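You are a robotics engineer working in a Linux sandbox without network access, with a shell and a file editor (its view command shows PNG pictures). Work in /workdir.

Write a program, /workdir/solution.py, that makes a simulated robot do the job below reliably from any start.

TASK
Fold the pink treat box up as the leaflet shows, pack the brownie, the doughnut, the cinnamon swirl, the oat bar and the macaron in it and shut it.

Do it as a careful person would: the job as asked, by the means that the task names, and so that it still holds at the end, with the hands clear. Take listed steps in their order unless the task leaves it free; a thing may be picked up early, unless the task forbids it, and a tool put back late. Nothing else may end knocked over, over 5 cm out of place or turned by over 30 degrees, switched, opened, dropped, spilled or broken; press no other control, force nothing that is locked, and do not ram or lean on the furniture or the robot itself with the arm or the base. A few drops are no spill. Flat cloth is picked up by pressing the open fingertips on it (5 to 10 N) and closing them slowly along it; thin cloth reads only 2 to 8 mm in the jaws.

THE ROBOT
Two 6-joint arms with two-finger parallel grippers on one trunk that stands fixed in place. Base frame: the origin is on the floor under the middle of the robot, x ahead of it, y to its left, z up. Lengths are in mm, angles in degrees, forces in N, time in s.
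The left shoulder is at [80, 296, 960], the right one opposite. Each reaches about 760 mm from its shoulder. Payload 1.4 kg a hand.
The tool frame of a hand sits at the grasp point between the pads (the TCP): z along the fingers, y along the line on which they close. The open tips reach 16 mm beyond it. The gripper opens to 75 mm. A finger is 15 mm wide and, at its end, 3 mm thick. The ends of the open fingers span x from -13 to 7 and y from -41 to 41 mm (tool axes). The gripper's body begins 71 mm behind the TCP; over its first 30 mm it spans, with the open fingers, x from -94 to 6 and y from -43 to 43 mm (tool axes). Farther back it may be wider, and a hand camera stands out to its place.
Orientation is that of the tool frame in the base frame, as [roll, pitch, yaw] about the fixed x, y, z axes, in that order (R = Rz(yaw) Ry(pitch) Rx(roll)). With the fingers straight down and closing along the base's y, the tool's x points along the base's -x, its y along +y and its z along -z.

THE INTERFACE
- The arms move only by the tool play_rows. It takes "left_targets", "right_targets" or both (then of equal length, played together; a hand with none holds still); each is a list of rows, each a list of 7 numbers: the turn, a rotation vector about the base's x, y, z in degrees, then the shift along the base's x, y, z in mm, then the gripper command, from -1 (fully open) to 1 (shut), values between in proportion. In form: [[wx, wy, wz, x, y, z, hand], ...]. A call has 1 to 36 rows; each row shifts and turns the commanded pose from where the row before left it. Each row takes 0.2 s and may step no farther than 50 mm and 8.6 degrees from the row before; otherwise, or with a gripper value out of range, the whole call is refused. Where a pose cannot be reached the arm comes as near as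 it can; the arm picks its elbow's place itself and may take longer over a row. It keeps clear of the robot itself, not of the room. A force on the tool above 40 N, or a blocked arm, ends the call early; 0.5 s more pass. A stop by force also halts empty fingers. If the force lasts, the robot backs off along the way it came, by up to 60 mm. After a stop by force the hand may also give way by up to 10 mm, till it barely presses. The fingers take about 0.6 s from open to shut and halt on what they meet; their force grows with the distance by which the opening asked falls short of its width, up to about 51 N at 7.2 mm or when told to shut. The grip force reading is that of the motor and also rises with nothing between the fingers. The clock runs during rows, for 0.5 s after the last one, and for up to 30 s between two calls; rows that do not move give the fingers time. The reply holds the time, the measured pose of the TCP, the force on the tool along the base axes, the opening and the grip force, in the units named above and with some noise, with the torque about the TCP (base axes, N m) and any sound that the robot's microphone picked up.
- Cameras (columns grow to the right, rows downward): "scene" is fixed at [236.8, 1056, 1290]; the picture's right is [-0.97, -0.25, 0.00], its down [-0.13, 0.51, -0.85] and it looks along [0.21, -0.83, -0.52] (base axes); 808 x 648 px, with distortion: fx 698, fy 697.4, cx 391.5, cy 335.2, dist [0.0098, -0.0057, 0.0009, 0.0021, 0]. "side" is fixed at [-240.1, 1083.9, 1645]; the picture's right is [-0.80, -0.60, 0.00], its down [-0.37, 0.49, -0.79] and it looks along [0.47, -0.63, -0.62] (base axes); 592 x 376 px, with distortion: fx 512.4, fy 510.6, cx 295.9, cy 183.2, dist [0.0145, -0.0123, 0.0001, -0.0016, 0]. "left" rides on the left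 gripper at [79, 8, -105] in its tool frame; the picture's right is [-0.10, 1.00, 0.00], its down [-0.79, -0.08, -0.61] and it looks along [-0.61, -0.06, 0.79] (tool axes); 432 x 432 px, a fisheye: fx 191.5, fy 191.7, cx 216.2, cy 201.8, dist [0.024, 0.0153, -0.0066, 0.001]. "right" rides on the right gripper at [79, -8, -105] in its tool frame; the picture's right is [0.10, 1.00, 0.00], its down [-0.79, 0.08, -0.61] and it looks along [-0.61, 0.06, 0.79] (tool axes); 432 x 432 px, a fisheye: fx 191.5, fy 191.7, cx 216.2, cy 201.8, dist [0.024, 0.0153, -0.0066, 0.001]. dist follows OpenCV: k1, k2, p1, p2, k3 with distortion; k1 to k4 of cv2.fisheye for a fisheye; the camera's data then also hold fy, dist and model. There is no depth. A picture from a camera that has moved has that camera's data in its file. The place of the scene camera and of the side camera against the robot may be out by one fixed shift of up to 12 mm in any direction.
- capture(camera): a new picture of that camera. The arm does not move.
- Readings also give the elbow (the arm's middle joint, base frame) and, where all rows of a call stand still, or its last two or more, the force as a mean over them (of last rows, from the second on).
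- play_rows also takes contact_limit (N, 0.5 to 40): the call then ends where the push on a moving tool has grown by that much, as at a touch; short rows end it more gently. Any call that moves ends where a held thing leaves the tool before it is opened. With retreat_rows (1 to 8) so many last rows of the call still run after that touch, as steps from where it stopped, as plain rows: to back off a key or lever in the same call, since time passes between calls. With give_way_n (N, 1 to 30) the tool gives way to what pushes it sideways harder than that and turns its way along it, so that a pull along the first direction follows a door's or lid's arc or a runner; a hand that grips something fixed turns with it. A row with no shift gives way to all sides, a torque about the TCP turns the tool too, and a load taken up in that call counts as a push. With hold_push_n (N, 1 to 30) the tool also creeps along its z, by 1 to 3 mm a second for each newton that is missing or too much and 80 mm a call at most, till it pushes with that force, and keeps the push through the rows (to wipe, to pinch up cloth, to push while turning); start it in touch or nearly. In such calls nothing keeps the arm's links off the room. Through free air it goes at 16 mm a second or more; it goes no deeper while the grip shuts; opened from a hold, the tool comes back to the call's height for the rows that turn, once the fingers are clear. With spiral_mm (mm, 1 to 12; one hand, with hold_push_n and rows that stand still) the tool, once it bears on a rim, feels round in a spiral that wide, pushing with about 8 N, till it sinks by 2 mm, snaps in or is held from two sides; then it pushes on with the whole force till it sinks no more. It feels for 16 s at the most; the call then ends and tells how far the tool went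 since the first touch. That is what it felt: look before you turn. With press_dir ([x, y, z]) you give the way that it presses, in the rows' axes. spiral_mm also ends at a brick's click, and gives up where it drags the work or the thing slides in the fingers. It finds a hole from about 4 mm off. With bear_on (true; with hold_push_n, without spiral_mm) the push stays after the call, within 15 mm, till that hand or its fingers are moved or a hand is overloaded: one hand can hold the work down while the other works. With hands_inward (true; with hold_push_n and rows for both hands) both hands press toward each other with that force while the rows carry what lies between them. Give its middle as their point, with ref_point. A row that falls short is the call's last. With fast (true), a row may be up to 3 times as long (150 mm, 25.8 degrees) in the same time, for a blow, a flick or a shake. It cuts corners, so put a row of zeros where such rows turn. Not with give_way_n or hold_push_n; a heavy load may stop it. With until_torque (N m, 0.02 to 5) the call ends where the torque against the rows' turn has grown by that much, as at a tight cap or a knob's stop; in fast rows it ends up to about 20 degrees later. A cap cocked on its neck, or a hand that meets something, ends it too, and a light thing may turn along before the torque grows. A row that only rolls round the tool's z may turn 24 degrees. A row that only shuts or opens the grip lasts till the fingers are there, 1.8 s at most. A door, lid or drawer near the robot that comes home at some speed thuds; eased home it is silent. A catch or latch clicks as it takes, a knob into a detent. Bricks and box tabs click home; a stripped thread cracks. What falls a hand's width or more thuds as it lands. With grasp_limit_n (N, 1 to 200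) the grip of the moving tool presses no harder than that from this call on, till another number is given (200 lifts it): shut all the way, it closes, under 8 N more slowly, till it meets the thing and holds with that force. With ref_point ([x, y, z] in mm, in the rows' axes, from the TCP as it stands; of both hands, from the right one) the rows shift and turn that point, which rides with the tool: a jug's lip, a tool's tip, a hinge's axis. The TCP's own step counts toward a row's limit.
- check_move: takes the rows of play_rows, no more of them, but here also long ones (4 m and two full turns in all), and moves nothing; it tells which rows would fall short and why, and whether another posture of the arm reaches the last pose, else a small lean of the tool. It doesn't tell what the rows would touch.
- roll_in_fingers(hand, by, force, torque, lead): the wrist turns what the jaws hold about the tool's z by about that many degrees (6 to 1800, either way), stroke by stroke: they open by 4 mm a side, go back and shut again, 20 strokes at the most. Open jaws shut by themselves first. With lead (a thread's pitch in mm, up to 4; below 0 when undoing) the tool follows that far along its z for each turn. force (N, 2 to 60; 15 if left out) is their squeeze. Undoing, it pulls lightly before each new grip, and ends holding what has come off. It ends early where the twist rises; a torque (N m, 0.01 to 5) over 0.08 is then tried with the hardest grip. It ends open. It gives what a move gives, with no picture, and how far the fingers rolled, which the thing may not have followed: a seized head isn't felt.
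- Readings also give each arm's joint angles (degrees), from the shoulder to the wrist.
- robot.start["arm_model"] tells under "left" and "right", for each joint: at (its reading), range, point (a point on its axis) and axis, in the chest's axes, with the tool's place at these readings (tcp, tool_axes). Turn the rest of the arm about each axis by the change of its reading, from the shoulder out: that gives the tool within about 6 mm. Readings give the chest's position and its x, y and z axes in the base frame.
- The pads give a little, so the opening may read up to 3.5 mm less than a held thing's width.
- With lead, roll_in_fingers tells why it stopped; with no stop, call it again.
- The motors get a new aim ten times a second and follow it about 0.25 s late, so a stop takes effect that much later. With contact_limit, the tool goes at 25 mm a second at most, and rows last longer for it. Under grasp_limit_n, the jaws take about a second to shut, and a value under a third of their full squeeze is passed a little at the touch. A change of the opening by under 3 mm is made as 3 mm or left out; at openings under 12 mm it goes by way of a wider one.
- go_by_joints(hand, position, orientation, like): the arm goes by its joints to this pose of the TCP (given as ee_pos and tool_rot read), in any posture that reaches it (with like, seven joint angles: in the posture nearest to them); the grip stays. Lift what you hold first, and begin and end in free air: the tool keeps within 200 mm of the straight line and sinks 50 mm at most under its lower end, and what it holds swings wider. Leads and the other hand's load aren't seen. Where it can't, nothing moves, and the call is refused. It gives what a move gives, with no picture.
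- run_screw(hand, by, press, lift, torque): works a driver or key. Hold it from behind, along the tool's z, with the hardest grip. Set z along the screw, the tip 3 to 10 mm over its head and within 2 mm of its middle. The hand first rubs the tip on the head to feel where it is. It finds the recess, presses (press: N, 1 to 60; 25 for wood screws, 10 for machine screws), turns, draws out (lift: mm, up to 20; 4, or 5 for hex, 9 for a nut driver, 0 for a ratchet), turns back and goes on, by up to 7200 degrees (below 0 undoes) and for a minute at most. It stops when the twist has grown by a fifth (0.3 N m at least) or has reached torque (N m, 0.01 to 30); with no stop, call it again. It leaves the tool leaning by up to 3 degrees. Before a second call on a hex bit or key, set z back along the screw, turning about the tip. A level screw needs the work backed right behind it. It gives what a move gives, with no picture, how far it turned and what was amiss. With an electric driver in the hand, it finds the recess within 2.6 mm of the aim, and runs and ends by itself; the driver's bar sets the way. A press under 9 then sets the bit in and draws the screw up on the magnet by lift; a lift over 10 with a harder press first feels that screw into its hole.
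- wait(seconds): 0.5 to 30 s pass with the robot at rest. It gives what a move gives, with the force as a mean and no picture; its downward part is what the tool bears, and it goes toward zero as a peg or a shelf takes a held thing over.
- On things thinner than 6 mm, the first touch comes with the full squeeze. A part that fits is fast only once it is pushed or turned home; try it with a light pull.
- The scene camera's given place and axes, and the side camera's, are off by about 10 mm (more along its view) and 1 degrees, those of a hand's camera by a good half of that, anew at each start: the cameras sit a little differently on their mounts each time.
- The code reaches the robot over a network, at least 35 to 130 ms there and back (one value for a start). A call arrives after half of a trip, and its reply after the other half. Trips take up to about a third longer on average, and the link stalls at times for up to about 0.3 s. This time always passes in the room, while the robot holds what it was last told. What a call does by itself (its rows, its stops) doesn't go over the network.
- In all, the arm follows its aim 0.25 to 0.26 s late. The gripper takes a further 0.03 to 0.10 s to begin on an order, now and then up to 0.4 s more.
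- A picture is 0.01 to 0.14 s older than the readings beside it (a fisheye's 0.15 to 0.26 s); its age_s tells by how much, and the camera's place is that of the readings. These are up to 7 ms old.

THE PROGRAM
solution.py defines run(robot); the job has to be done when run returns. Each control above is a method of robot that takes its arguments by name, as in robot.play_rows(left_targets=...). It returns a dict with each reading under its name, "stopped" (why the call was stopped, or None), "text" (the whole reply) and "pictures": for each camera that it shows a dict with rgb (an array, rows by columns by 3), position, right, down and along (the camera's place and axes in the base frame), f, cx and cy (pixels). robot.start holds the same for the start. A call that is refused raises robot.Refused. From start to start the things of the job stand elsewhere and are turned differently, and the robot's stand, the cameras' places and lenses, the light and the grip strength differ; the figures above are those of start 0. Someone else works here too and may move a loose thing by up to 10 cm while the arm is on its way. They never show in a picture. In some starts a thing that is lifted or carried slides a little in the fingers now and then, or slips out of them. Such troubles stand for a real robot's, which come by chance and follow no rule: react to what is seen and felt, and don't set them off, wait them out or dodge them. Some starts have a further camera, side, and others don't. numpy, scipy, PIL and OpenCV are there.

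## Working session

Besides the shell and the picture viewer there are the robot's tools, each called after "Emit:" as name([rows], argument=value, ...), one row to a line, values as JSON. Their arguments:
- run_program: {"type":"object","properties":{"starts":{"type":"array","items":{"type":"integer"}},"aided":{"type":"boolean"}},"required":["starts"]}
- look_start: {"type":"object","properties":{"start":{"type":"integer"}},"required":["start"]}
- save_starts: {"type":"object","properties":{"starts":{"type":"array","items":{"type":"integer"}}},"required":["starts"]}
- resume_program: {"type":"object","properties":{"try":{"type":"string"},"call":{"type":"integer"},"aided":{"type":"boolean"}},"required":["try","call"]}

Start 0 reads:
time: 0.0
left_ee_pos: [318.3, 232.9, 995.6]
left_tool_rot: [-179.5, 0.0, 179.7]
left_ft_force: [-0.8, -0.2, 0.1]
left_ft_torque: [0.02, 0.0, 0.0]
left_finger_gap: 75.1
left_gripper_force: 0.0
left_joint angles: [12.3, 8.2, 0.0, 92.3, 79.5, 89.5, 12.0]
left_elbow: [116.0, 288.1, 1221.0]
right_ee_pos: [291.3, -412.7, 950.7]
right_tool_rot: [-179.6, -0.3, 179.7]
right_ft_force: [-0.3, 0.2, 0.2]
right_ft_torque: [-0.03, 0.01, -0.01]
right_finger_gap: 75.1
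right_gripper_force: 0.2
right_joint angles: [-22.0, 6.0, 0.0, 105.0, 69.1, 90.5, -21.7]
right_elbow: [104.1, -318.0, 1222.8]
chest position: [0.0, 0.1, 960.1]
chest axes: [[1.0, 0.0, 0.0], [0.0, 1.0, 0.0], [0.0, 0.0, 1.0]]
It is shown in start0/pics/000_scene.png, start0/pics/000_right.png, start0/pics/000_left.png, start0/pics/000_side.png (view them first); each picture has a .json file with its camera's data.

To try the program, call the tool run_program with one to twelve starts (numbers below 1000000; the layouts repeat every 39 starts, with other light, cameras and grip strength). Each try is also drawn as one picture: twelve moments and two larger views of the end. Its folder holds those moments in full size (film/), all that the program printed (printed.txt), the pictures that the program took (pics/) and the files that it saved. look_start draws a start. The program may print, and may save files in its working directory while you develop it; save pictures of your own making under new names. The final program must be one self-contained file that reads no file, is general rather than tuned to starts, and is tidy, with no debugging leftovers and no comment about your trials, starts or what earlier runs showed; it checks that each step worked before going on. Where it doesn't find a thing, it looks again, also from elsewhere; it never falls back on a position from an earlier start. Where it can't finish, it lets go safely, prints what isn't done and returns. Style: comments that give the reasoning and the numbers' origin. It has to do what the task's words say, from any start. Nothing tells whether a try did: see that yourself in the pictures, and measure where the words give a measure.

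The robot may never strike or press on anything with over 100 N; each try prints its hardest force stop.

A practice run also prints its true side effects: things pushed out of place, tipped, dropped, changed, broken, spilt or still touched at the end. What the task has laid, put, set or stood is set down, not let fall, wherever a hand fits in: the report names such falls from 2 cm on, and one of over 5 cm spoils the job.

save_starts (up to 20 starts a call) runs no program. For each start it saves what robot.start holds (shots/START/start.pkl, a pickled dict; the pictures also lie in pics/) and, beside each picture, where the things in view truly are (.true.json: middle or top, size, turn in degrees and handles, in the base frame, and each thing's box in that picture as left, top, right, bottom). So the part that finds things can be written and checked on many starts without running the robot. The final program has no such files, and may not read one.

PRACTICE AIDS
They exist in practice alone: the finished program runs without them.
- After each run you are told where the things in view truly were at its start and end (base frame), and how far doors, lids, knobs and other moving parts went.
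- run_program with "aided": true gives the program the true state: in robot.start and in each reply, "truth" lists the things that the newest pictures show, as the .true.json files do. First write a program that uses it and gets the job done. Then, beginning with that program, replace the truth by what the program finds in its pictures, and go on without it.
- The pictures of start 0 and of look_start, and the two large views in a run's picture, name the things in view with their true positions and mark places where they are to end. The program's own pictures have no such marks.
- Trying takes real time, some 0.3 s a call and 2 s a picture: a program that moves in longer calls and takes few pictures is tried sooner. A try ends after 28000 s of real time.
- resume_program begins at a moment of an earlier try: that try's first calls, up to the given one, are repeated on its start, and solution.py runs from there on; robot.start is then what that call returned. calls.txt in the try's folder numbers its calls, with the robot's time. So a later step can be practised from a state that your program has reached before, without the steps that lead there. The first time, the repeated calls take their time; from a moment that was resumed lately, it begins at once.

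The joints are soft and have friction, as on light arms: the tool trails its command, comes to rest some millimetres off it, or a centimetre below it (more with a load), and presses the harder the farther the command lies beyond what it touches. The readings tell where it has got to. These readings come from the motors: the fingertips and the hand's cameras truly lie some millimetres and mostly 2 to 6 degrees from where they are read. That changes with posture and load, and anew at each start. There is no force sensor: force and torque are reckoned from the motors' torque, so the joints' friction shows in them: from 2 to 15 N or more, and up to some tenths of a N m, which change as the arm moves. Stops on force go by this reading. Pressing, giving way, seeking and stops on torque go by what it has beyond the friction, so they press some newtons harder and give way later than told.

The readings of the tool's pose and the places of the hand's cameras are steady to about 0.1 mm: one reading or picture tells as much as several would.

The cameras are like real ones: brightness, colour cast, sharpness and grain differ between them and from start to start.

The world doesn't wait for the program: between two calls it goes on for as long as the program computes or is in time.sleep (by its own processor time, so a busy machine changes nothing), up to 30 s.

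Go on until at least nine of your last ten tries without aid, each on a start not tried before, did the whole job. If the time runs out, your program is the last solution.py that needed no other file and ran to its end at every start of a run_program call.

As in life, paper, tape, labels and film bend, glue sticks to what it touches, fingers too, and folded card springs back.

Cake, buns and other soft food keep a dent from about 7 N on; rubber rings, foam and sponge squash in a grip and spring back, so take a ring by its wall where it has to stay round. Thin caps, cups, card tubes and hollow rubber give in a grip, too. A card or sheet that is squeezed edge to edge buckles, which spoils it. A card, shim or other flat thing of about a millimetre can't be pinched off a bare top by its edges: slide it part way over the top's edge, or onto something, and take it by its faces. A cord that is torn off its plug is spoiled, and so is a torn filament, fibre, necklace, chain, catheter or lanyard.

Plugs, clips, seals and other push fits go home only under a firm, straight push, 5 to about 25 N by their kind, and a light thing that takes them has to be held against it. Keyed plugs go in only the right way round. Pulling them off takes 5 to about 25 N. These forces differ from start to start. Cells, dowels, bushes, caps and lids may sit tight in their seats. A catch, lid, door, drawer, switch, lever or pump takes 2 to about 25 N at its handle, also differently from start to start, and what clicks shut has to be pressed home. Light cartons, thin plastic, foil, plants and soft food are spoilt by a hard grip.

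```bash
cd /workdir && ls -laR . | head -50 && cat start0/pics/*.json && nproc && free -g && python3 -V
```

```text
.:
total 16
drwxr-xr-x  4 agent agent 4096 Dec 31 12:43 .
drwxr-xr-x 22 root  root  4096 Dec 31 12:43 ..
drwxr-xr-x  2 agent agent 4096 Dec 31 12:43 pics
drwxr-xr-x  3 agent agent 4096 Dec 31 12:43 start0

./pics:
total 8
drwxr-xr-x 2 agent agent 4096 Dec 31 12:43 .
drwxr-xr-x 4 agent agent 4096 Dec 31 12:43 ..

./start0:
total 12
drwxr-xr-x 3 agent agent 4096 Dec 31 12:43 .
drwxr-xr-x 4 agent agent 4096 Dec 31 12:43 ..
drwxr-xr-x 2 agent agent 4096 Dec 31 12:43 pics

./start0/pics:
total 1580
drwxr-xr-x 2 agent agent   4096 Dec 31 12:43 .
drwxr-xr-x 3 agent agent   4096 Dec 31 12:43 ..
-rw-r--r-- 1 agent agent    272 Jan  1  1970 000_left.json
-rw-r--r-- 1 agent agent 255738 Jan  1  1970 000_left.png
-rw-r--r-- 1 agent agent    271 Jan  1  1970 000_right.json
-rw-r--r-- 1 agent agent 295347 Jan  1  1970 000_right.png
-rw-r--r-- 1 agent agent    275 Jan  1  1970 000_scene.json
-rw-r--r-- 1 agent agent 722060 Jan  1  1970 000_scene.png
-rw-r--r-- 1 agent agent    277 Jan  1  1970 000_side.json
-rw-r--r-- 1 agent agent 308133 Jan  1  1970 000_side.png
{"position": [239.4, 242.0, 1100.3], "right": [0.1018, 0.9948, -0.0064], "down": [0.7876, -0.0768, 0.6114], "along": [0.6077, -0.0673, -0.7913], "f": 191.5, "cx": 216.2, "cy": 201.8, "fy": 191.7, "dist": [0.024, 0.0153, -0.0066, 0.001], "model": "fisheye", "age_s": 0.189}{"position": [212.5, -419.4, 1055.5], "right": [-0.0934, 0.9956, -0.0043], "down": [0.7914, 0.0768, 0.6065], "along": [0.6042, 0.0533, -0.795], "f": 191.5, "cx": 216.2, "cy": 201.8, "fy": 191.7, "dist": [0.024, 0.0153, -0.0066, 0.001], "model": "fisheye", "age_s": 0.188}{"position": [236.8, 1056.0, 1290.0], "right": [-0.9694, -0.2455, 0.0], "down":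 [-0.128, 0.5056, -0.8532], "along": [0.2094, -0.8271, -0.5215], "f": 698.0, "cx": 391.5, "cy": 335.2, "fy": 697.4, "dist": [0.0098, -0.0057, 0.0009, 0.0021, 0], "model": "radial", "age_s": 0.048}{"position": [-240.1, 1083.9, 1645.0], "right": [-0.8009, -0.5988, 0.0], "down": [-0.3692, 0.4938, -0.7873], "along": [0.4715, -0.6305, -0.6165], "f": 512.4, "cx": 295.9, "cy": 183.2, "fy": 510.6, "dist": [0.0145, -0.0123, 0.0001, -0.0016, 0], "model": "radial", "age_s": 0.05}2
               total        used        free      shared  buff/cache   available
Mem:               3           0           3           0           0           3
Swap:              0           0           0
Python 3.13.15
```

View /workdir/start0/pics/000_scene.png

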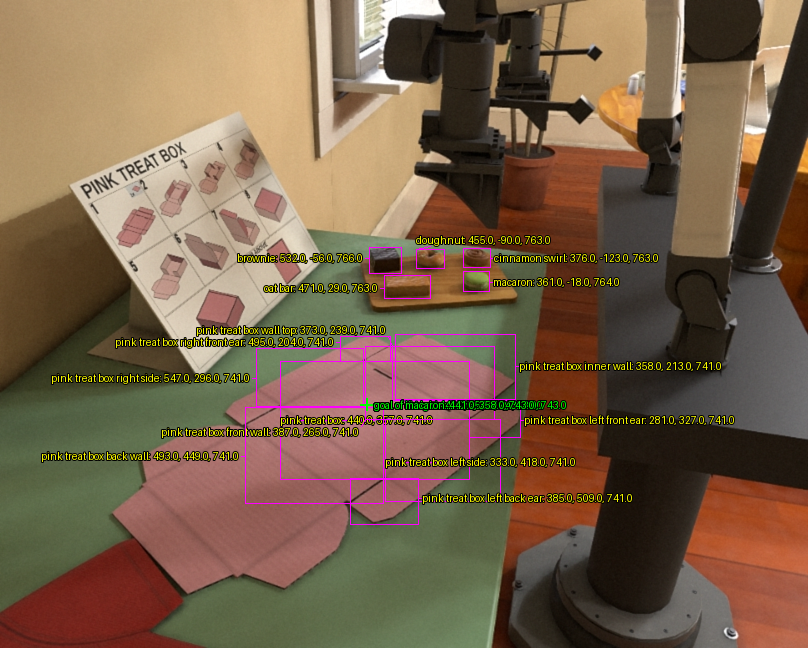

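View /workdir/start0/pics/000_right.png

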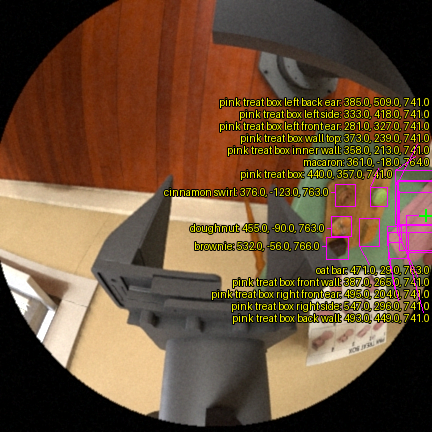

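View /workdir/start0/pics/000_left.png

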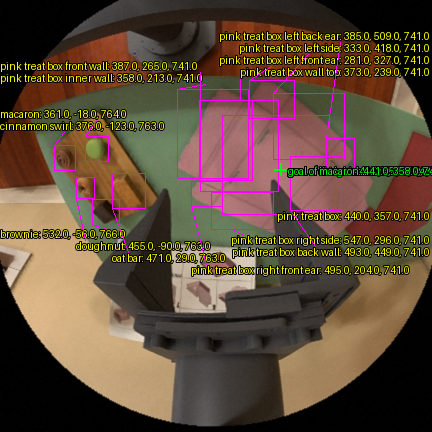

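View /workdir/start0/pics/000_side.png

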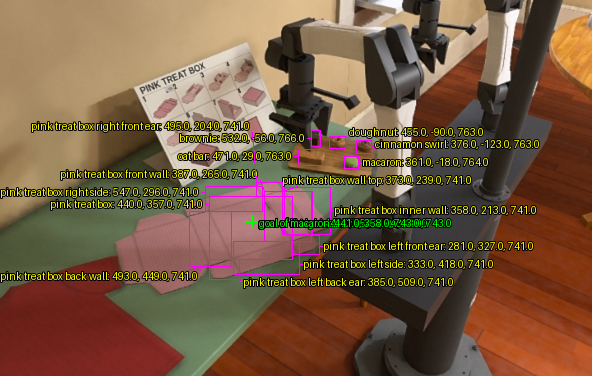

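Emit:
save_starts(starts=[0,1,2,3,4,5,6,7,8,9,10,11,12,13,14,15,16,17,18,19])

```text
shots/0: start.pkl, pics/000_scene.true.json, pics/000_right.true.json, pics/000_left.true.json, pics/000_side.true.json
shots/1: start.pkl, pics/000_scene.true.json, pics/000_right.true.json, pics/000_left.true.json, pics/000_side.true.json
shots/2: start.pkl, pics/000_scene.true.json, pics/000_right.true.json, pics/000_left.true.json, pics/000_side.true.json
shots/3: start.pkl, pics/000_scene.true.json, pics/000_right.true.json, pics/000_left.true.json, pics/000_side.true.json
shots/4: start.pkl, pics/000_scene.true.json, pics/000_right.true.json, pics/000_left.true.json, pics/000_side.true.json
shots/5: start.pkl, pics/000_scene.true.json, pics/000_right.true.json, pics/000_left.true.json, pics/000_side.true.json
shots/6: start.pkl, pics/000_scene.true.json, pics/000_right.true.json, pics/000_left.true.json, pics/000_side.true.json
shots/7: start.pkl, pics/000_scene.true.json, pics/000_right.true.json, pics/000_left.true.json, pics/000_side.true.json
shots/8: start.pkl, pics/000_scene.true.json, pics/000_right.true.json, pics/000_left.true.json, pics/000_side.true.json
shots/9: start.pkl, pics/000_scene.true.json, pics/000_right.true.json, pics/000_left.true.json, pics/000_side.true.json
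shots/10: start.pkl, pics/000_scene.true.json, pics/000_right.true.json, pics/000_left.true.json, pics/000_side.true.json
shots/11: start.pkl, pics/000_scene.true.json, pics/000_right.true.json, pics/000_left.true.json, pics/000_side.true.json
shots/12: start.pkl, pics/000_scene.true.json, pics/000_right.true.json, pics/000_left.true.json, pics/000_side.true.json
shots/13: start.pkl, pics/000_scene.true.json, pics/000_right.true.json, pics/000_left.true.json, pics/000_side.true.json
shots/14: start.pkl, pics/000_scene.true.json, pics/000_right.true.json, pics/000_left.true.json, pics/000_side.true.json
shots/15: start.pkl, pics/000_scene.true.json, pics/000_right.true.json, pics/000_left.true.json, pics/000_side.true.json
shots/16: start.pkl, pics/000_scene.true.json, pics/000_right.true.json, pics/000_left.true.json, pics/000_side.true.json
shots/17: start.pkl, pics/000_scene.true.json, pics/000_right.true.json, pics/000_left.true.json, pics/000_side.true.json
shots/18: start.pkl, pics/000_scene.true.json, pics/000_right.true.json, pics/000_left.true.json, pics/000_side.true.json
shots/19: start.pkl, pics/000_scene.true.json, pics/000_right.true.json, pics/000_left.true.json, pics/000_side.true.json
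```

Emit:
save_starts(starts=[20,21,22,23,24,25,26,27,28,29,30,31,32,33,34,35,36,37,38,39])

```text
shots/20: start.pkl, pics/000_scene.true.json, pics/000_right.true.json, pics/000_left.true.json, pics/000_side.true.json
shots/21: start.pkl, pics/000_scene.true.json, pics/000_right.true.json, pics/000_left.true.json, pics/000_side.true.json
shots/22: start.pkl, pics/000_scene.true.json, pics/000_right.true.json, pics/000_left.true.json, pics/000_side.true.json
shots/23: start.pkl, pics/000_scene.true.json, pics/000_right.true.json, pics/000_left.true.json, pics/000_side.true.json
shots/24: start.pkl, pics/000_scene.true.json, pics/000_right.true.json, pics/000_left.true.json, pics/000_side.true.json
shots/25: start.pkl, pics/000_scene.true.json, pics/000_right.true.json, pics/000_left.true.json, pics/000_side.true.json
shots/26: start.pkl, pics/000_scene.true.json, pics/000_right.true.json, pics/000_left.true.json, pics/000_side.true.json
shots/27: start.pkl, pics/000_scene.true.json, pics/000_right.true.json, pics/000_left.true.json, pics/000_side.true.json
shots/28: start.pkl, pics/000_scene.true.json, pics/000_right.true.json, pics/000_left.true.json, pics/000_side.true.json
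shots/29: start.pkl, pics/000_scene.true.json, pics/000_right.true.json, pics/000_left.true.json, pics/000_side.true.json
shots/30: start.pkl, pics/000_scene.true.json, pics/000_right.true.json, pics/000_left.true.json, pics/000_side.true.json
shots/31: start.pkl, pics/000_scene.true.json, pics/000_right.true.json, pics/000_left.true.json, pics/000_side.true.json
shots/32: start.pkl, pics/000_scene.true.json, pics/000_right.true.json, pics/000_left.true.json, pics/000_side.true.json
shots/33: start.pkl, pics/000_scene.true.json, pics/000_right.true.json, pics/000_left.true.json, pics/000_side.true.json
shots/34: start.pkl, pics/000_scene.true.json, pics/000_right.true.json, pics/000_left.true.json, pics/000_side.true.json
shots/35: start.pkl, pics/000_scene.true.json, pics/000_right.true.json, pics/000_left.true.json, pics/000_side.true.json
shots/36: start.pkl, pics/000_scene.true.json, pics/000_right.true.json, pics/000_left.true.json, pics/000_side.true.json
shots/37: start.pkl, pics/000_scene.true.json, pics/000_right.true.json, pics/000_left.true.json, pics/000_side.true.json
shots/38: start.pkl, pics/000_scene.true.json, pics/000_right.true.json, pics/000_left.true.json, pics/000_side.true.json
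shots/39: start.pkl, pics/000_scene.true.json, pics/000_right.true.json, pics/000_left.true.json, pics/000_side.true.json
```

```bash
cd /workdir && ls shots/0 shots/0/pics && python3 -c "
import json,pickle
for c in ['scene','left']:
    d=json.load(open(f'shots/0/pics/000_{c}.true.json'))
    print(c, type(d))
    for x in (d if isinstance(d,list) else d.items()): print(x)
s=pickle.load(open('shots/0/start.pkl','rb'))
for k,v in s.items():
    if k!='pictures': print(k,v)
for k,v in s['pictures'].items(): print(k,{a:b for a,b in v.items() if a!='rgb'})
"; pip list 2>/dev/null
```

```text
shots/0:
pics
start.pkl

shots/0/pics:
000_left.json
000_left.png
000_left.true.json
000_right.json
000_right.png
000_right.true.json
000_scene.json
000_scene.png
000_scene.true.json
000_side.json
000_side.png
000_side.true.json
scene <class 'dict'>
('time_s', 0.0)
('things', [{'name': 'pink treat box', 'centre': [440.0, 357.0, 741.0], 'size': [193.0, 158.0, 3.0], 'yaw': -30.0, 'tilt': 0, 'foot_top_z': [740.0, 743.0], 'box': [280, 361, 469, 479]}, {'name': 'brownie', 'centre': [532.0, -56.0, 766.0], 'size': [50.0, 50.0, 28.0], 'yaw': 117.0, 'tilt': 0, 'foot_top_z': [752.0, 780.0], 'box': [369, 247, 401, 273]}, {'name': 'pink treat box inside', 'top': [441.0, 358.0, 743.0], 'size': [166.0, 121.0], 'yaw': -30.0}, {'name': 'doughnut', 'centre': [455.0, -90.0, 763.0], 'size': [52.0, 52.0, 23.0], 'yaw': 113.0, 'tilt': 3, 'foot_top_z': [750.0, 776.0], 'box': [416, 249, 444, 268]}, {'name': 'cinnamon swirl', 'centre': [376.0, -123.0, 763.0], 'size': [54.0, 54.0, 22.0], 'yaw': 153.0, 'tilt': 0, 'foot_top_z': [752.0, 774.0], 'box': [463, 248, 490, 267]}, {'name': 'oat bar', 'centre': [471.0, 29.0, 763.0], 'size': [75.0, 40.0, 22.0], 'yaw': -160.0, 'tilt': 0, 'foot_top_z': [752.0, 774.0], 'box':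 [384, 275, 430, 298]}, {'name': 'macaron', 'centre': [361.0, -18.0, 764.0], 'size': [43.0, 43.0, 24.0], 'yaw': 113.0, 'tilt': 0, 'foot_top_z': [752.0, 776.0], 'box': [463, 271, 489, 291]}, {'name': 'pink treat box inner wall', 'centre': [358.0, 213.0, 741.0], 'handles': [[349.0, 198.0, 741.0]], 'moves': 'turns', 'axis': [-0.87, 0.5, 0.0], 'pivot': [371.0, 236.0, 741.0], 'now': -0.0, 'shut_open': [90.0, 0.0], 'box': [395, 334, 515, 399]}, {'name': 'pink treat box wall top', 'centre': [373.0, 239.0, 741.0], 'moves': 'turns', 'axis': [-0.87, 0.5, 0.0], 'pivot': [374.0, 242.0, 741.0], 'now': -0.0, 'shut_open': [90.0, 0.0], 'box': [392, 346, 494, 400]}, {'name': 'pink treat box front wall', 'centre': [387.0, 265.0, 741.0], 'moves': 'turns', 'axis': [-0.87, 0.5, 0.0], 'pivot': [401.0, 288.0, 741.0], 'now': -0.0, 'shut_open': [90.0, 0.0], 'box': [365, 346, 494, 419]}, {'name': 'pink treat box left front ear', 'centre': [281.0, 327.0, 741.0], 'handles': [[279.0, 302.0, 741.0]], 'moves': 'turns', 'axis': [-0.87, 0.5, 0.0], 'pivot': [295.0, 352.0, 741.0], 'now': -0.0, 'shut_open': [90.0, 0.0], 'box': [469, 400, 520, 437]}, {'name': 'pink treat box right front ear', 'centre': [495.0, 204.0, 741.0], 'handles': [[480.0, 187.0, 741.0]], 'moves': 'turns', 'axis': [-0.87, 0.5, 0.0], 'pivot': [510.0, 230.0, 741.0], 'now': -0.0, 'shut_open': [90.0, 0.0], 'box': [340, 336, 390, 361]}, {'name': 'pink treat box left side', 'centre': [333.0, 418.0, 741.0], 'moves': 'turns', 'axis': [0.5, 0.87, 0.0], 'pivot': [356.0, 405.0, 741.0], 'now': 0.0, 'shut_open': [90.0, 0.0], 'box': [385, 419, 500, 501]}, {'name': 'pink treat box right side', 'centre': [547.0, 296.0, 741.0], 'moves': 'turns', 'axis': [-0.5, -0.87, 0.0], 'pivot': [524.0, 309.0, 741.0], 'now': 0.0, 'shut_open': [90.0, 0.0], 'box': [256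, 348, 363, 406]}, {'name': 'pink treat box back wall', 'centre': [493.0, 449.0, 741.0], 'moves': 'turns', 'axis': [0.87, -0.5, 0.0], 'pivot': [479.0, 425.0, 741.0], 'now': -0.0, 'shut_open': [90.0, 0.0], 'box': [245, 407, 383, 503]}, {'name': 'pink treat box left back ear', 'centre': [385.0, 509.0, 741.0], 'handles': [[406.0, 523.0, 741.0]], 'moves': 'turns', 'axis': [0.87, -0.5, 0.0], 'pivot': [370.0, 484.0, 741.0], 'now': 0.0, 'shut_open': [90.0, 0.0], 'box': [350, 478, 418, 524]}])
left <class 'dict'>
('time_s', 0.0)
('things', [{'name': 'pink treat box', 'centre': [440.0, 357.0, 741.0], 'size': [193.0, 158.0, 3.0], 'yaw': -30.0, 'tilt': 0, 'foot_top_z': [740.0, 743.0], 'box': [222, 115, 329, 214]}, {'name': 'brownie', 'centre': [532.0, -56.0, 766.0], 'size': [50.0, 50.0, 28.0], 'yaw': 117.0, 'tilt': 0, 'foot_top_z': [752.0, 780.0], 'box': [92, 199, 119, 225]}, {'name': 'pink treat box inside', 'top': [441.0, 358.0, 743.0], 'size': [166.0, 121.0], 'yaw': -30.0}, {'name': 'doughnut', 'centre': [455.0, -90.0, 763.0], 'size': [52.0, 52.0, 23.0], 'yaw': 113.0, 'tilt': 3, 'foot_top_z': [750.0, 776.0], 'box': [76, 177, 94, 198]}, {'name': 'cinnamon swirl', 'centre': [376.0, -123.0, 763.0], 'size': [54.0, 54.0, 22.0], 'yaw': 153.0, 'tilt': 0, 'foot_top_z': [752.0, 774.0], 'box': [54, 145, 75, 170]}, {'name': 'oat bar', 'centre': [471.0, 29.0, 763.0], 'size': [75.0, 40.0, 22.0], 'yaw': -160.0, 'tilt': 0, 'foot_top_z': [752.0, 774.0], 'box': [112, 173, 145, 208]}, {'name': 'macaron', 'centre': [361.0, -18.0, 764.0], 'size': [43.0, 43.0, 24.0], 'yaw': 113.0, 'tilt': 0, 'foot_top_z': [752.0, 776.0], 'box': [85, 136, 108, 161]}, {'name': 'pink treat box inner wall', 'centre': [358.0, 213.0, 741.0], 'handles': [[349.0, 198.0, 741.0]], 'moves': 'turns', 'axis': [-0.87, 0.5, 0.0],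 'pivot': [371.0, 236.0, 741.0], 'now': -0.0, 'shut_open': [90.0, 0.0], 'box': [177, 89, 248, 178]}, {'name': 'pink treat box wall top', 'centre': [373.0, 239.0, 741.0], 'moves': 'turns', 'axis': [-0.87, 0.5, 0.0], 'pivot': [374.0, 242.0, 741.0], 'now': -0.0, 'shut_open': [90.0, 0.0], 'box': [199, 100, 252, 180]}, {'name': 'pink treat box front wall', 'centre': [387.0, 265.0, 741.0], 'moves': 'turns', 'axis': [-0.87, 0.5, 0.0], 'pivot': [401.0, 288.0, 741.0], 'now': -0.0, 'shut_open': [90.0, 0.0], 'box': [200, 100, 278, 191]}, {'name': 'pink treat box left front ear', 'centre': [281.0, 327.0, 741.0], 'handles': [[279.0, 302.0, 741.0]], 'moves': 'turns', 'axis': [-0.87, 0.5, 0.0], 'pivot': [295.0, 352.0, 741.0], 'now': -0.0, 'shut_open': [90.0, 0.0], 'box': [249, 80, 294, 118]}, {'name': 'pink treat box right front ear', 'centre': [495.0, 204.0, 741.0], 'handles': [[480.0, 187.0, 741.0]], 'moves': 'turns', 'axis': [-0.87, 0.5, 0.0], 'pivot': [510.0, 230.0, 741.0], 'now': -0.0, 'shut_open': [90.0, 0.0], 'box': [191, 181, 222, 206]}, {'name': 'pink treat box left side', 'centre': [333.0, 418.0, 741.0], 'moves': 'turns', 'axis': [0.5, 0.87, 0.0], 'pivot': [356.0, 405.0, 741.0], 'now': 0.0, 'shut_open': [90.0, 0.0], 'box': [273, 93, 344, 159]}, {'name': 'pink treat box right side', 'centre': [547.0, 296.0, 741.0], 'moves': 'turns', 'axis': [-0.5, -0.87, 0.0], 'pivot': [524.0, 309.0, 741.0], 'now': 0.0, 'shut_open': [90.0, 0.0], 'box': [211, 192, 273, 229]}, {'name': 'pink treat box back wall', 'centre': [493.0, 449.0, 741.0], 'moves': 'turns', 'axis': [0.87, -0.5, 0.0], 'pivot': [479.0, 425.0, 741.0], 'now': -0.0, 'shut_open': [90.0, 0.0], 'box': [290, 156, 341, 210]}, {'name': 'pink treat box left back ear', 'centre': [385.0, 509.0, 741.0], 'handles': [[406.0, 523.0, 741.0]],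 'moves': 'turns', 'axis': [0.87, -0.5, 0.0], 'pivot': [370.0, 484.0, 741.0], 'now': 0.0, 'shut_open': [90.0, 0.0], 'box': [326, 138, 354, 171]}])
stopped None
text time: 0.0
left_ee_pos: [318.3, 232.9, 995.6]
left_tool_rot: [-179.5, 0.0, 179.7]
left_ft_force: [-0.8, -0.2, 0.1]
left_ft_torque: [0.02, 0.0, 0.0]
left_finger_gap: 75.1
left_gripper_force: 0.0
left_joint angles: [12.3, 8.2, 0.0, 92.3, 79.5, 89.5, 12.0]
left_elbow: [116.0, 288.1, 1221.0]
right_ee_pos: [291.3, -412.7, 950.7]
right_tool_rot: [-179.6, -0.3, 179.7]
right_ft_force: [-0.3, 0.2, 0.2]
right_ft_torque: [-0.03, 0.01, -0.01]
right_finger_gap: 75.1
right_gripper_force: 0.2
right_joint angles: [-22.0, 6.0, 0.0, 105.0, 69.1, 90.5, -21.7]
right_elbow: [104.1, -318.0, 1222.8]
chest position: [0.0, 0.1, 960.1]
chest axes: [[1.0, 0.0, 0.0], [0.0, 1.0, 0.0], [0.0, 0.0, 1.0]]
time 0.0
left_ee_pos [318.3, 232.9, 995.6]
left_tool_rot [-179.5, 0.0, 179.7]
left_ft_force [-0.8, -0.2, 0.1]
left_ft_torque [0.02, 0.0, 0.0]
left_finger_gap 75.1
left_gripper_force 0.0
left_joint angles [12.3, 8.2, 0.0, 92.3, 79.5, 89.5, 12.0]
left_elbow [116.0, 288.1, 1221.0]
right_ee_pos [291.3, -412.7, 950.7]
right_tool_rot [-179.6, -0.3, 179.7]
right_ft_force [-0.3, 0.2, 0.2]
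right_ft_torque [-0.03, 0.01, -0.01]
right_finger_gap 75.1
right_gripper_force 0.2
right_joint angles [-22.0, 6.0, 0.0, 105.0, 69.1, 90.5, -21.7]
right_elbow [104.1, -318.0, 1222.8]
chest position [0.0, 0.1, 960.1]
chest axes [[1.0, 0.0, 0.0], [0.0, 1.0, 0.0], [0.0, 0.0, 1.0]]
arm_model {'left': {'at': [12.33, 8.18, 0.0, 92.26, 79.46, 89.55, 12.02], 'range': [[-148.0, 173.0], [-88.0, 118.0], [0.0, 0.0], [2.0, 175.0], [-88.0, 88.0], [2.0, 178.0], [-118.0, 118.0]], 'point': [[60.0, 300.0, -40.9], [79.5, 295.7, 0.0], [79.5, 295.7, 0.0], [116.2, 287.7, 261.3], [362.2, 233.9, 275.9], [400.9, 225.5, 202.0], [362.3, 233.6, 166.6]], 'axis': [[0.0, 0.0, -1.0], [0.2136, 0.9769, 0.0], [0.0, 0.0, 0.0], [0.2136, 0.9769, 0.0], [0.2136, 0.9769, 0.0], [0.9769, -0.2136, 0.0018], [0.0, 0.0081, 1.0]], 'slides': [False, False, False, False, False, False, False], 'tcp': [318.4, 232.8, 35.6], 'tool_axes': [[-1.0, 0.0055, -0.0001], [0.0055, 1.0, -0.0081], [0.0, -0.0081, -1.0]]}, 'right': {'at': [-22.0, 6.04, 0.0, 104.96, 69.12, 90.47, -21.71], 'range': [[-148.0, 173.0], [-88.0, 118.0], [0.0, 0.0], [2.0, 175.0], [-88.0, 88.0], [2.0, 178.0], [-118.0, 118.0]], 'point': [[60.0, -300.0, -40.9], [78.6, -307.5, 0.0], [78.6, -307.5, 0.0], [104.3, -317.9, 262.5], [336.3, -411.6, 230.7], [372.8, -426.4, 156.7], [336.0, -411.8, 121.5]], 'axis': [[0.0, 0.0, 1.0], [0.3747, 0.9272, 0.0], [0.0, 0.0, 0.0], [0.3747, 0.9272, 0.0], [0.3747, 0.9272, 0.0], [-0.9272, 0.3747, 0.0021], [-0.005, -0.0067, -1.0]], 'slides': [False, False, False, False, False, False, False], 'tcp': [291.3, -412.5, -9.3], 'tool_axes': [[-1.0, 0.0052, 0.005], [0.0051, 1.0, -0.0068], [-0.005, -0.0067, -1.0]]}}
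scene {'position': array([ 236.8, 1056. , 1290. ]), 'right': array([-0.9694, -0.2455,  0.    ]), 'down': array([-0.128 ,  0.5056, -0.8532]), 'along': array([ 0.2094, -0.8271, -0.5215]), 'f': 698.0, 'cx': 391.5, 'cy': 335.2, 'fy': 697.4, 'dist': array([ 0.0098, -0.0057,  0.0009,  0.0021,  0.    ]), 'model': 'radial', 'age_s': 0.048}
right {'position': array([ 212.5, -419.4, 1055.5]), 'right': array([-0.0934,  0.9956, -0.0043]), 'down': array([0.7914, 0.0768, 0.6065]), 'along': array([ 0.6042,  0.0533, -0.795 ]), 'f': 191.5, 'cx': 216.2, 'cy': 201.8, 'fy': 191.7, 'dist': array([ 0.024 ,  0.0153, -0.0066,  0.001 ]), 'model': 'fisheye', 'age_s': 0.188}
left {'position': array([ 239.4,  242. , 1100.3]), 'right': array([ 0.1018,  0.9948, -0.0064]), 'down': array([ 0.7876, -0.0768,  0.6114]), 'along': array([ 0.6077, -0.0673, -0.7913]), 'f': 191.5, 'cx': 216.2, 'cy': 201.8, 'fy': 191.7, 'dist': array([ 0.024 ,  0.0153, -0.0066,  0.001 ]), 'model': 'fisheye', 'age_s': 0.189}
side {'position': array([-240.1, 1083.9, 1645. ]), 'right': array([-0.8009, -0.5988,  0.    ]), 'down': array([-0.3692,  0.4938, -0.7873]), 'along': array([ 0.4715, -0.6305, -0.6165]), 'f': 512.4, 'cx': 295.9, 'cy': 183.2, 'fy': 510.6, 'dist': array([ 0.0145, -0.0123,  0.0001, -0.0016,  0.    ]), 'model': 'radial', 'age_s': 0.05}
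```

```bash
cd /workdir && mkdir -p tools out && cat > tools/table.py <<'E'
import json,pickle,glob,numpy as np
for s in range(40):
    th={}
    for f in glob.glob(f'shots/{s}/pics/*.true.json'):
        for t in json.load(open(f))['things']: th[t['name']]=t
    st=pickle.load(open(f'shots/{s}/start.pkl','rb'))
    b=th['pink treat box']
    print(s,b['centre'],b['size'],b['yaw'],'cam',st['pictures']['scene']['position'],list(st['pictures']),st['chest position'], [ (n[:3],th[n]['centre'][:2]) for n in ['brownie','doughnut','cinnamon swirl','oat bar','macaron'] if n in th], len(th))
names=set()
for f in glob.glob(f'shots/*/pics/*.true.json'):
    for t in json.load(open(f))['things']: names.add(t['name'])
print(names)
E
python3 tools/table.py; python3 -c "
from PIL import Image
for k in range(4):
    im=Image.new('RGB',(4*505,3*405))
    for i in range(10):
        im.paste(Image.open(f'shots/{k*10+i}/pics/000_scene.png').resize((505,405)),((i%4)*505,(i//4)*405))
    im.save(f'out/m{k}.png')
"; python3 -c "import numpy,scipy,cv2;print(numpy.__version__,scipy.__version__,cv2.__version__)"; python3 -c "import matplotlib"; python3 -c "import mujoco"; which gcc g++ cc
```

```text
0 [440.0, 357.0, 741.0] [193.0, 158.0, 3.0] -30.0 cam [ 236.8 1056.  1290. ] ['scene', 'right', 'left', 'side'] [0.0, 0.1, 960.1] [('bro', [532.0, -56.0]), ('dou', [455.0, -90.0]), ('cin', [376.0, -123.0]), ('oat', [471.0, 29.0]), ('mac', [361.0, -18.0])] 16
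1 [395.0, 230.0, 741.0] [193.0, 158.0, 3.0] -2.0 cam [ -30.3 1237.4 1293.8] ['scene', 'right', 'left', 'side'] [0.1, -0.0, 960.0] [('bro', [275.0, -77.0]), ('dou', [359.0, -76.0]), ('cin', [445.0, -76.0]), ('oat', [299.0, -180.0]), ('mac', [419.0, -179.0])] 16
2 [512.0, 190.0, 741.0] [193.0, 158.0, 3.0] 34.0 cam [ 328.2  972.4 1202. ] ['scene', 'right', 'left', 'side'] [-0.2, 0.0, 960.1] [('bro', [436.0, -80.0]), ('dou', [521.0, -79.0]), ('cin', [606.0, -77.0]), ('oat', [461.0, -183.0]), ('mac', [581.0, -181.0])] 16
3 [379.0, 255.0, 741.0] [193.0, 158.0, 3.0] 37.0 cam [ -43.   965.9 1152.5] ['scene', 'right', 'left', 'side'] [-0.1, 0.1, 960.3] [('bro', [556.0, -131.0]), ('dou', [477.0, -161.0]), ('cin', [397.0, -192.0]), ('oat', [498.0, -43.0]), ('mac', [386.0, -86.0])] 16
4 [385.0, 275.0, 741.0] [193.0, 158.0, 3.0] 0.0 cam [-108.2 1237.7 1350. ] ['scene', 'right', 'left', 'side'] [-0.1, 0.2, 960.0] [('bro', [514.0, -98.0]), ('dou', [430.0, -85.0]), ('cin', [346.0, -73.0]), ('oat', [506.0, 8.0]), ('mac', [388.0, 25.0])] 16
5 [437.0, 215.0, 741.0] [193.0, 158.0, 3.0] -10.0 cam [ -11.9 1250.4 1309.9] ['scene', 'right', 'left', 'side'] [-0.2, 0.1, 960.1] [('bro', [257.0, -102.0]), ('dou', [342.0, -102.0]), ('cin', [427.0, -101.0]), ('oat', [281.0, -205.0]), ('mac', [401.0, -204.0])] 16
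6 [454.0, 242.0, 741.0] [193.0, 158.0, 3.0] 27.0 cam [ 143.7 -606.8 1062.6] ['scene', 'right', 'left', 'side'] [0.0, -0.1, 960.1] [('bro', [376.0, -36.0]), ('dou', [459.0, -25.0]), ('cin', [544.0, -14.0]), ('oat', [412.0, -135.0]), ('mac', [531.0, -119.0])] 16
7 [416.0, 268.0, 741.0] [193.0, 158.0, 3.0] 38.0 cam [-140.2 1267.4 1290.4] ['scene', 'right', 'left', 'side'] [0.1, -0.1, 960.0] [('bro', [547.0, -131.0]), ('dou', [463.0, -143.0]), ('cin', [378.0, -154.0]), ('oat', [510.0, -32.0]), ('mac', [391.0, -48.0])] 16
8 [469.0, 239.0, 741.0] [193.0, 158.0, 3.0] 18.0 cam [ 114.1 -566.2 1101.9] ['scene', 'right', 'left', 'side'] [-0.1, 0.1, 960.0] [('bro', [440.0, -39.0]), ('dou', [521.0, -16.0]), ('cin', [603.0, 7.0]), ('oat', [490.0, -132.0]), ('mac', [605.0, -99.0])] 16
9 [522.0, 224.0, 741.0] [193.0, 158.0, 3.0] -35.0 cam [-242.8 1083.7 1140.2] ['scene', 'right', 'left', 'side'] [-0.1, 0.1, 960.1] [('bro', [401.0, -80.0]), ('dou', [486.0, -79.0]), ('cin', [571.0, -78.0]), ('oat', [426.0, -183.0]), ('mac', [546.0, -181.0])] 16
10 [435.0, 113.0, 741.0] [193.0, 158.0, 3.0] 4.0 cam [ 121.7  805.3 1197.1] ['scene', 'right', 'left', 'side'] [0.2, 0.0, 960.1] [('bro', [411.0, -189.0]), ('dou', [496.0, -190.0]), ('cin', [581.0, -192.0]), ('oat', [432.0, -292.0]), ('mac', [552.0, -295.0])] 16
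11 [429.0, 221.0, 741.0] [193.0, 158.0, 3.0] -16.0 cam [ 398.5 -665.6 1111.2] ['scene', 'right', 'left', 'side'] [-0.0, -0.1, 960.1] [('bro', [323.0, -75.0]), ('dou', [408.0, -69.0]), ('cin', [493.0, -62.0]), ('oat', [354.0, -176.0]), ('mac', [474.0, -167.0])] 16
12 [364.0, 143.0, 741.0] [193.0, 158.0, 3.0] 14.0 cam [  57.8 -766.1 1089.9] ['scene', 'right', 'left', 'side'] [0.0, -0.1, 960.0] [('bro', [449.0, -268.0]), ('dou', [364.0, -263.0]), ('cin', [279.0, -258.0]), ('oat', [431.0, -164.0]), ('mac', [312.0, -157.0])] 16
13 [366.0, 211.0, 741.0] [193.0, 158.0, 3.0] -17.0 cam [ 103.5  895.8 1263.5] ['scene', 'right', 'left', 'side'] [-0.1, 0.2, 960.1] [('bro', [250.0, -27.0]), ('dou', [334.0, -36.0]), ('cin', [419.0, -45.0]), ('oat', [262.0, -132.0]), ('mac', [382.0, -145.0])] 16
14 [338.0, 264.0, 741.0] [193.0, 158.0, 3.0] -8.0 cam [ 628.5 -581.  1104.8] ['scene', 'right', 'left', 'side'] [0.1, -0.0, 960.0] [('bro', [413.0, -172.0]), ('dou', [331.0, -152.0]), ('cin', [248.0, -132.0]), ('oat', [414.0, -66.0]), ('mac', [298.0, -38.0])] 16
15 [401.0, 345.0, 741.0] [193.0, 158.0, 3.0] 36.0 cam [-203.7  939.  1179.4] ['scene', 'right', 'left', 'side'] [-0.1, 0.0, 960.0] [('bro', [370.0, -119.0]), ('dou', [357.0, -35.0]), ('cin', [343.0, 49.0]), ('oat', [468.0, -80.0]), ('mac', [449.0, 39.0])] 16
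16 [436.0, 225.0, 741.0] [193.0, 158.0, 3.0] 3.0 cam [ -52.2  843.6 1141.1] ['scene', 'right', 'left', 'side'] [-0.0, 0.0, 960.0] [('bro', [577.0, -244.0]), ('dou', [559.0, -161.0]), ('cin', [541.0, -78.0]), ('oat', [673.0, -199.0]), ('mac', [647.0, -82.0])] 16
17 [428.0, 274.0, 741.0] [193.0, 158.0, 3.0] -22.0 cam [-135.2  769.7 1216.7] ['scene', 'right', 'left', 'side'] [-0.1, 0.0, 959.9] [('bro', [621.0, -5.0]), ('dou', [555.0, -57.0]), ('cin', [487.0, -110.0]), ('oat', [539.0, 62.0]), ('mac', [445.0, -12.0])] 16
18 [505.0, 288.0, 741.0] [193.0, 158.0, 3.0] 33.0 cam [ 302.3  998.4 1330.4] ['scene', 'right', 'left', 'side'] [0.0, -0.1, 960.0] [('bro', [454.0, 19.0]), ('dou', [539.0, 17.0]), ('cin', [624.0, 15.0]), ('oat', [475.0, -85.0]), ('mac', [595.0, -87.0])] 16
19 [461.0, 262.0, 741.0] [193.0, 158.0, 3.0] 19.0 cam [ -68.3  905.3 1117.5] ['scene', 'right', 'left', 'side'] [-0.1, 0.2, 959.8] [('bro', [427.0, -66.0]), ('dou', [506.0, -36.0]), ('cin', [585.0, -5.0]), ('oat', [486.0, -154.0]), ('mac', [598.0, -110.0])] 16
20 [465.0, 209.0, 741.0] [193.0, 158.0, 3.0] -27.0 cam [ 157.7 -583.4 1129.7] ['scene', 'right', 'left', 'side'] [-0.0, 0.1, 960.1] [('bro', [418.0, -86.0]), ('dou', [502.0, -76.0]), ('cin', [587.0, -67.0]), ('oat', [453.0, -186.0]), ('mac', [572.0, -172.0])] 16
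21 [437.0, 117.0, 741.0] [193.0, 158.0, 3.0] 7.0 cam [ 299.8  881.1 1179.6] ['scene', 'right', 'left', 'side'] [-0.0, 0.1, 960.0] [('bro', [404.0, -128.0]), ('dou', [489.0, -124.0]), ('cin', [574.0, -121.0]), ('oat', [432.0, -230.0]), ('mac', [552.0, -225.0])] 16
22 [447.0, 167.0, 741.0] [193.0, 158.0, 3.0] -4.0 cam [ -50.8  790.5 1051.6] ['scene', 'right', 'left', 'side'] [0.1, 0.0, 960.2] [('bro', [363.0, -135.0]), ('dou', [447.0, -130.0]), ('cin', [532.0, -125.0]), ('oat', [392.0, -237.0]), ('mac', [511.0, -230.0])] 16
23 [324.0, 129.0, 741.0] [193.0, 158.0, 3.0] -12.0 cam [ 532.9  892.1 1080.5] ['scene', 'right', 'left', 'side'] [0.1, 0.0, 960.0] [('bro', [307.0, -136.0]), ('dou', [391.0, -127.0]), ('cin', [476.0, -117.0]), ('oat', [342.0, -236.0]), ('mac', [461.0, -222.0])] 16
24 [351.0, 296.0, 741.0] [193.0, 158.0, 3.0] 15.0 cam [  86.5 1003.7 1281.6] ['scene', 'right', 'left', 'side'] [0.0, 0.2, 960.0] [('bro', [264.0, -6.0]), ('dou', [348.0, -5.0]), ('cin', [434.0, -4.0]), ('oat', [288.0, -109.0]), ('mac', [408.0, -107.0])] 16
25 [336.0, 146.0, 741.0] [193.0, 158.0, 3.0] 11.0 cam [ 500.8  913.  1162.5] ['scene', 'right', 'left', 'side'] [0.0, -0.1, 960.0] [('bro', [253.0, -134.0]), ('dou', [337.0, -125.0]), ('cin', [422.0, -116.0]), ('oat', [287.0, -234.0]), ('mac', [406.0, -221.0])] 16
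26 [437.0, 150.0, 741.0] [193.0, 158.0, 3.0] -21.0 cam [ 211.8  888.8 1110.4] ['scene', 'right', 'left', 'side'] [0.0, -0.0, 960.0] [('bro', [376.0, -141.0]), ('dou', [460.0, -145.0]), ('cin', [546.0, -150.0]), ('oat', [394.0, -245.0]), ('mac', [514.0, -251.0])] 16
27 [365.0, 169.0, 741.0] [193.0, 158.0, 3.0] -7.0 cam [ 160.9  913.8 1239.5] ['scene', 'right', 'left', 'side'] [0.0, 0.1, 960.0] [('bro', [251.0, -78.0]), ('dou', [335.0, -88.0]), ('cin', [420.0, -98.0]), ('oat', [262.0, -183.0]), ('mac', [381.0, -197.0])] 16
28 [431.0, 120.0, 741.0] [193.0, 158.0, 3.0] -28.0 cam [ 190.2  836.  1160.3] ['scene', 'right', 'left', 'side'] [-0.0, 0.1, 960.2] [('bro', [613.0, -231.0]), ('dou', [537.0, -267.0]), ('cin', [460.0, -304.0]), ('oat', [548.0, -148.0]), ('mac', [440.0, -199.0])] 16
29 [403.0, 165.0, 741.0] [193.0, 158.0, 3.0] 7.0 cam [  19.1  849.1 1161.7] ['scene', 'right', 'left', 'side'] [0.1, -0.0, 959.9] [('bro', [378.0, -80.0]), ('dou', [462.0, -85.0]), ('cin', [547.0, -91.0]), ('oat', [394.0, -184.0]), ('mac', [514.0, -192.0])] 16
30 [471.0, 225.0, 741.0] [193.0, 158.0, 3.0] -14.0 cam [-185.2 1181.4 1155. ] ['scene', 'right', 'left', 'side'] [-0.1, 0.0, 960.0] [('bro', [594.0, -189.0]), ('dou', [510.0, -197.0]), ('cin', [425.0, -204.0]), ('oat', [562.0, -88.0]), ('mac', [442.0, -99.0])] 16
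31 [431.0, 155.0, 741.0] [193.0, 158.0, 3.0] 10.0 cam [ 207.5  895.4 1205.3] ['scene', 'right', 'left', 'side'] [0.2, -0.2, 960.0] [('bro', [451.0, -120.0]), ('dou', [535.0, -127.0]), ('cin', [620.0, -135.0]), ('oat', [465.0, -225.0]), ('mac', [584.0, -235.0])] 16
32 [381.0, 223.0, 741.0] [193.0, 158.0, 3.0] -14.0 cam [ -13.5  834.6 1309.9] ['scene', 'right', 'left', 'side'] [-0.2, -0.0, 960.0] [('bro', [373.0, -23.0]), ('dou', [458.0, -25.0]), ('cin', [543.0, -27.0]), ('oat', [394.0, -126.0]), ('mac', [514.0, -129.0])] 16
33 [400.0, 278.0, 741.0] [193.0, 158.0, 3.0] 7.0 cam [  38.   958.4 1238.4] ['scene', 'right', 'left', 'side'] [0.1, -0.3, 960.2] [('bro', [222.0, -67.0]), ('dou', [305.0, -51.0]), ('cin', [389.0, -36.0]), ('oat', [263.0, -164.0]), ('mac', [381.0, -142.0])] 16
34 [470.0, 197.0, 741.0] [193.0, 158.0, 3.0] -5.0 cam [  62.   878.9 1103.6] ['scene', 'right', 'left', 'side'] [0.1, 0.1, 960.1] [('bro', [410.0, -74.0]), ('dou', [495.0, -67.0]), ('cin', [580.0, -61.0]), ('oat', [441.0, -175.0]), ('mac', [561.0, -166.0])] 16
35 [408.0, 330.0, 741.0] [193.0, 158.0, 3.0] 10.0 cam [ 103.4 1032.7 1246.7] ['scene', 'right', 'left', 'side'] [0.0, -0.0, 960.1] [('bro', [450.0, -68.0]), ('dou', [367.0, -85.0]), ('cin', [283.0, -101.0]), ('oat', [407.0, 29.0]), ('mac', [289.0, 5.0])] 16
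36 [472.0, 172.0, 741.0] [193.0, 158.0, 3.0] 12.0 cam [ 258.4  946.1 1114.2] ['scene', 'right', 'left', 'side'] [-0.0, 0.1, 959.9] [('bro', [406.0, -130.0]), ('dou', [491.0, -125.0]), ('cin', [576.0, -121.0]), ('oat', [435.0, -231.0]), ('mac', [554.0, -225.0])] 16
37 [347.0, 326.0, 741.0] [193.0, 158.0, 3.0] -4.0 cam [ 433.  1100.5 1087.6] ['scene', 'right', 'left', 'side'] [-0.1, 0.1, 959.9] [('bro', [295.0, -6.0]), ('dou', [377.0, 12.0]), ('cin', [461.0, 30.0]), ('oat', [339.0, -102.0]), ('mac', [456.0, -76.0])] 16
38 [504.0, 83.0, 741.0] [193.0, 158.0, 3.0] 2.0 cam [  67.5 -699.5 1089.7] ['scene', 'right', 'left', 'side'] [-0.0, -0.1, 960.1] [('bro', [360.0, -181.0]), ('dou', [443.0, -197.0]), ('cin', [527.0, -214.0]), ('oat', [363.0, -287.0]), ('mac', [481.0, -310.0])] 16
39 [440.0, 357.0, 741.0] [193.0, 158.0, 3.0] -30.0 cam [ 235.7 1107.9 1118. ] ['scene', 'right', 'left', 'side'] [-0.0, 0.1, 959.9] [('bro', [532.0, -56.0]), ('dou', [455.0, -90.0]), ('cin', [376.0, -123.0]), ('oat', [471.0, 29.0]), ('mac', [361.0, -18.0])] 16
{'cinnamon swirl', 'pink treat box left front ear', 'pink treat box right side', 'pink treat box front wall', 'pink treat box left side', 'pink treat box right front ear', 'doughnut', 'pink treat box inside', 'macaron', 'pink treat box wall top', 'pink treat box left lid wing', 'pink treat box back wall', 'pink treat box', 'pink treat box left back ear', 'brownie', 'pink treat box inner wall', 'box leaflet', 'serving board', 'oat bar', 'pink treat box lid'}
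2.3.5 1.16.1 4.12.0Traceback (most recent call last):
  File "<string>", line 1, in <module>
    import matplotlib
ModuleNotFoundError: No module named 'matplotlib'
which: no gcc in (/usr/local/sbin:/usr/local/bin:/usr/sbin:/usr/bin:/sbin:/bin)
which: no g++ in (/usr/local/sbin:/usr/local/bin:/usr/sbin:/usr/bin:/sbin:/bin)
which: no cc in (/usr/local/sbin:/usr/local/bin:/usr/sbin:/usr/bin:/sbin:/bin)
```

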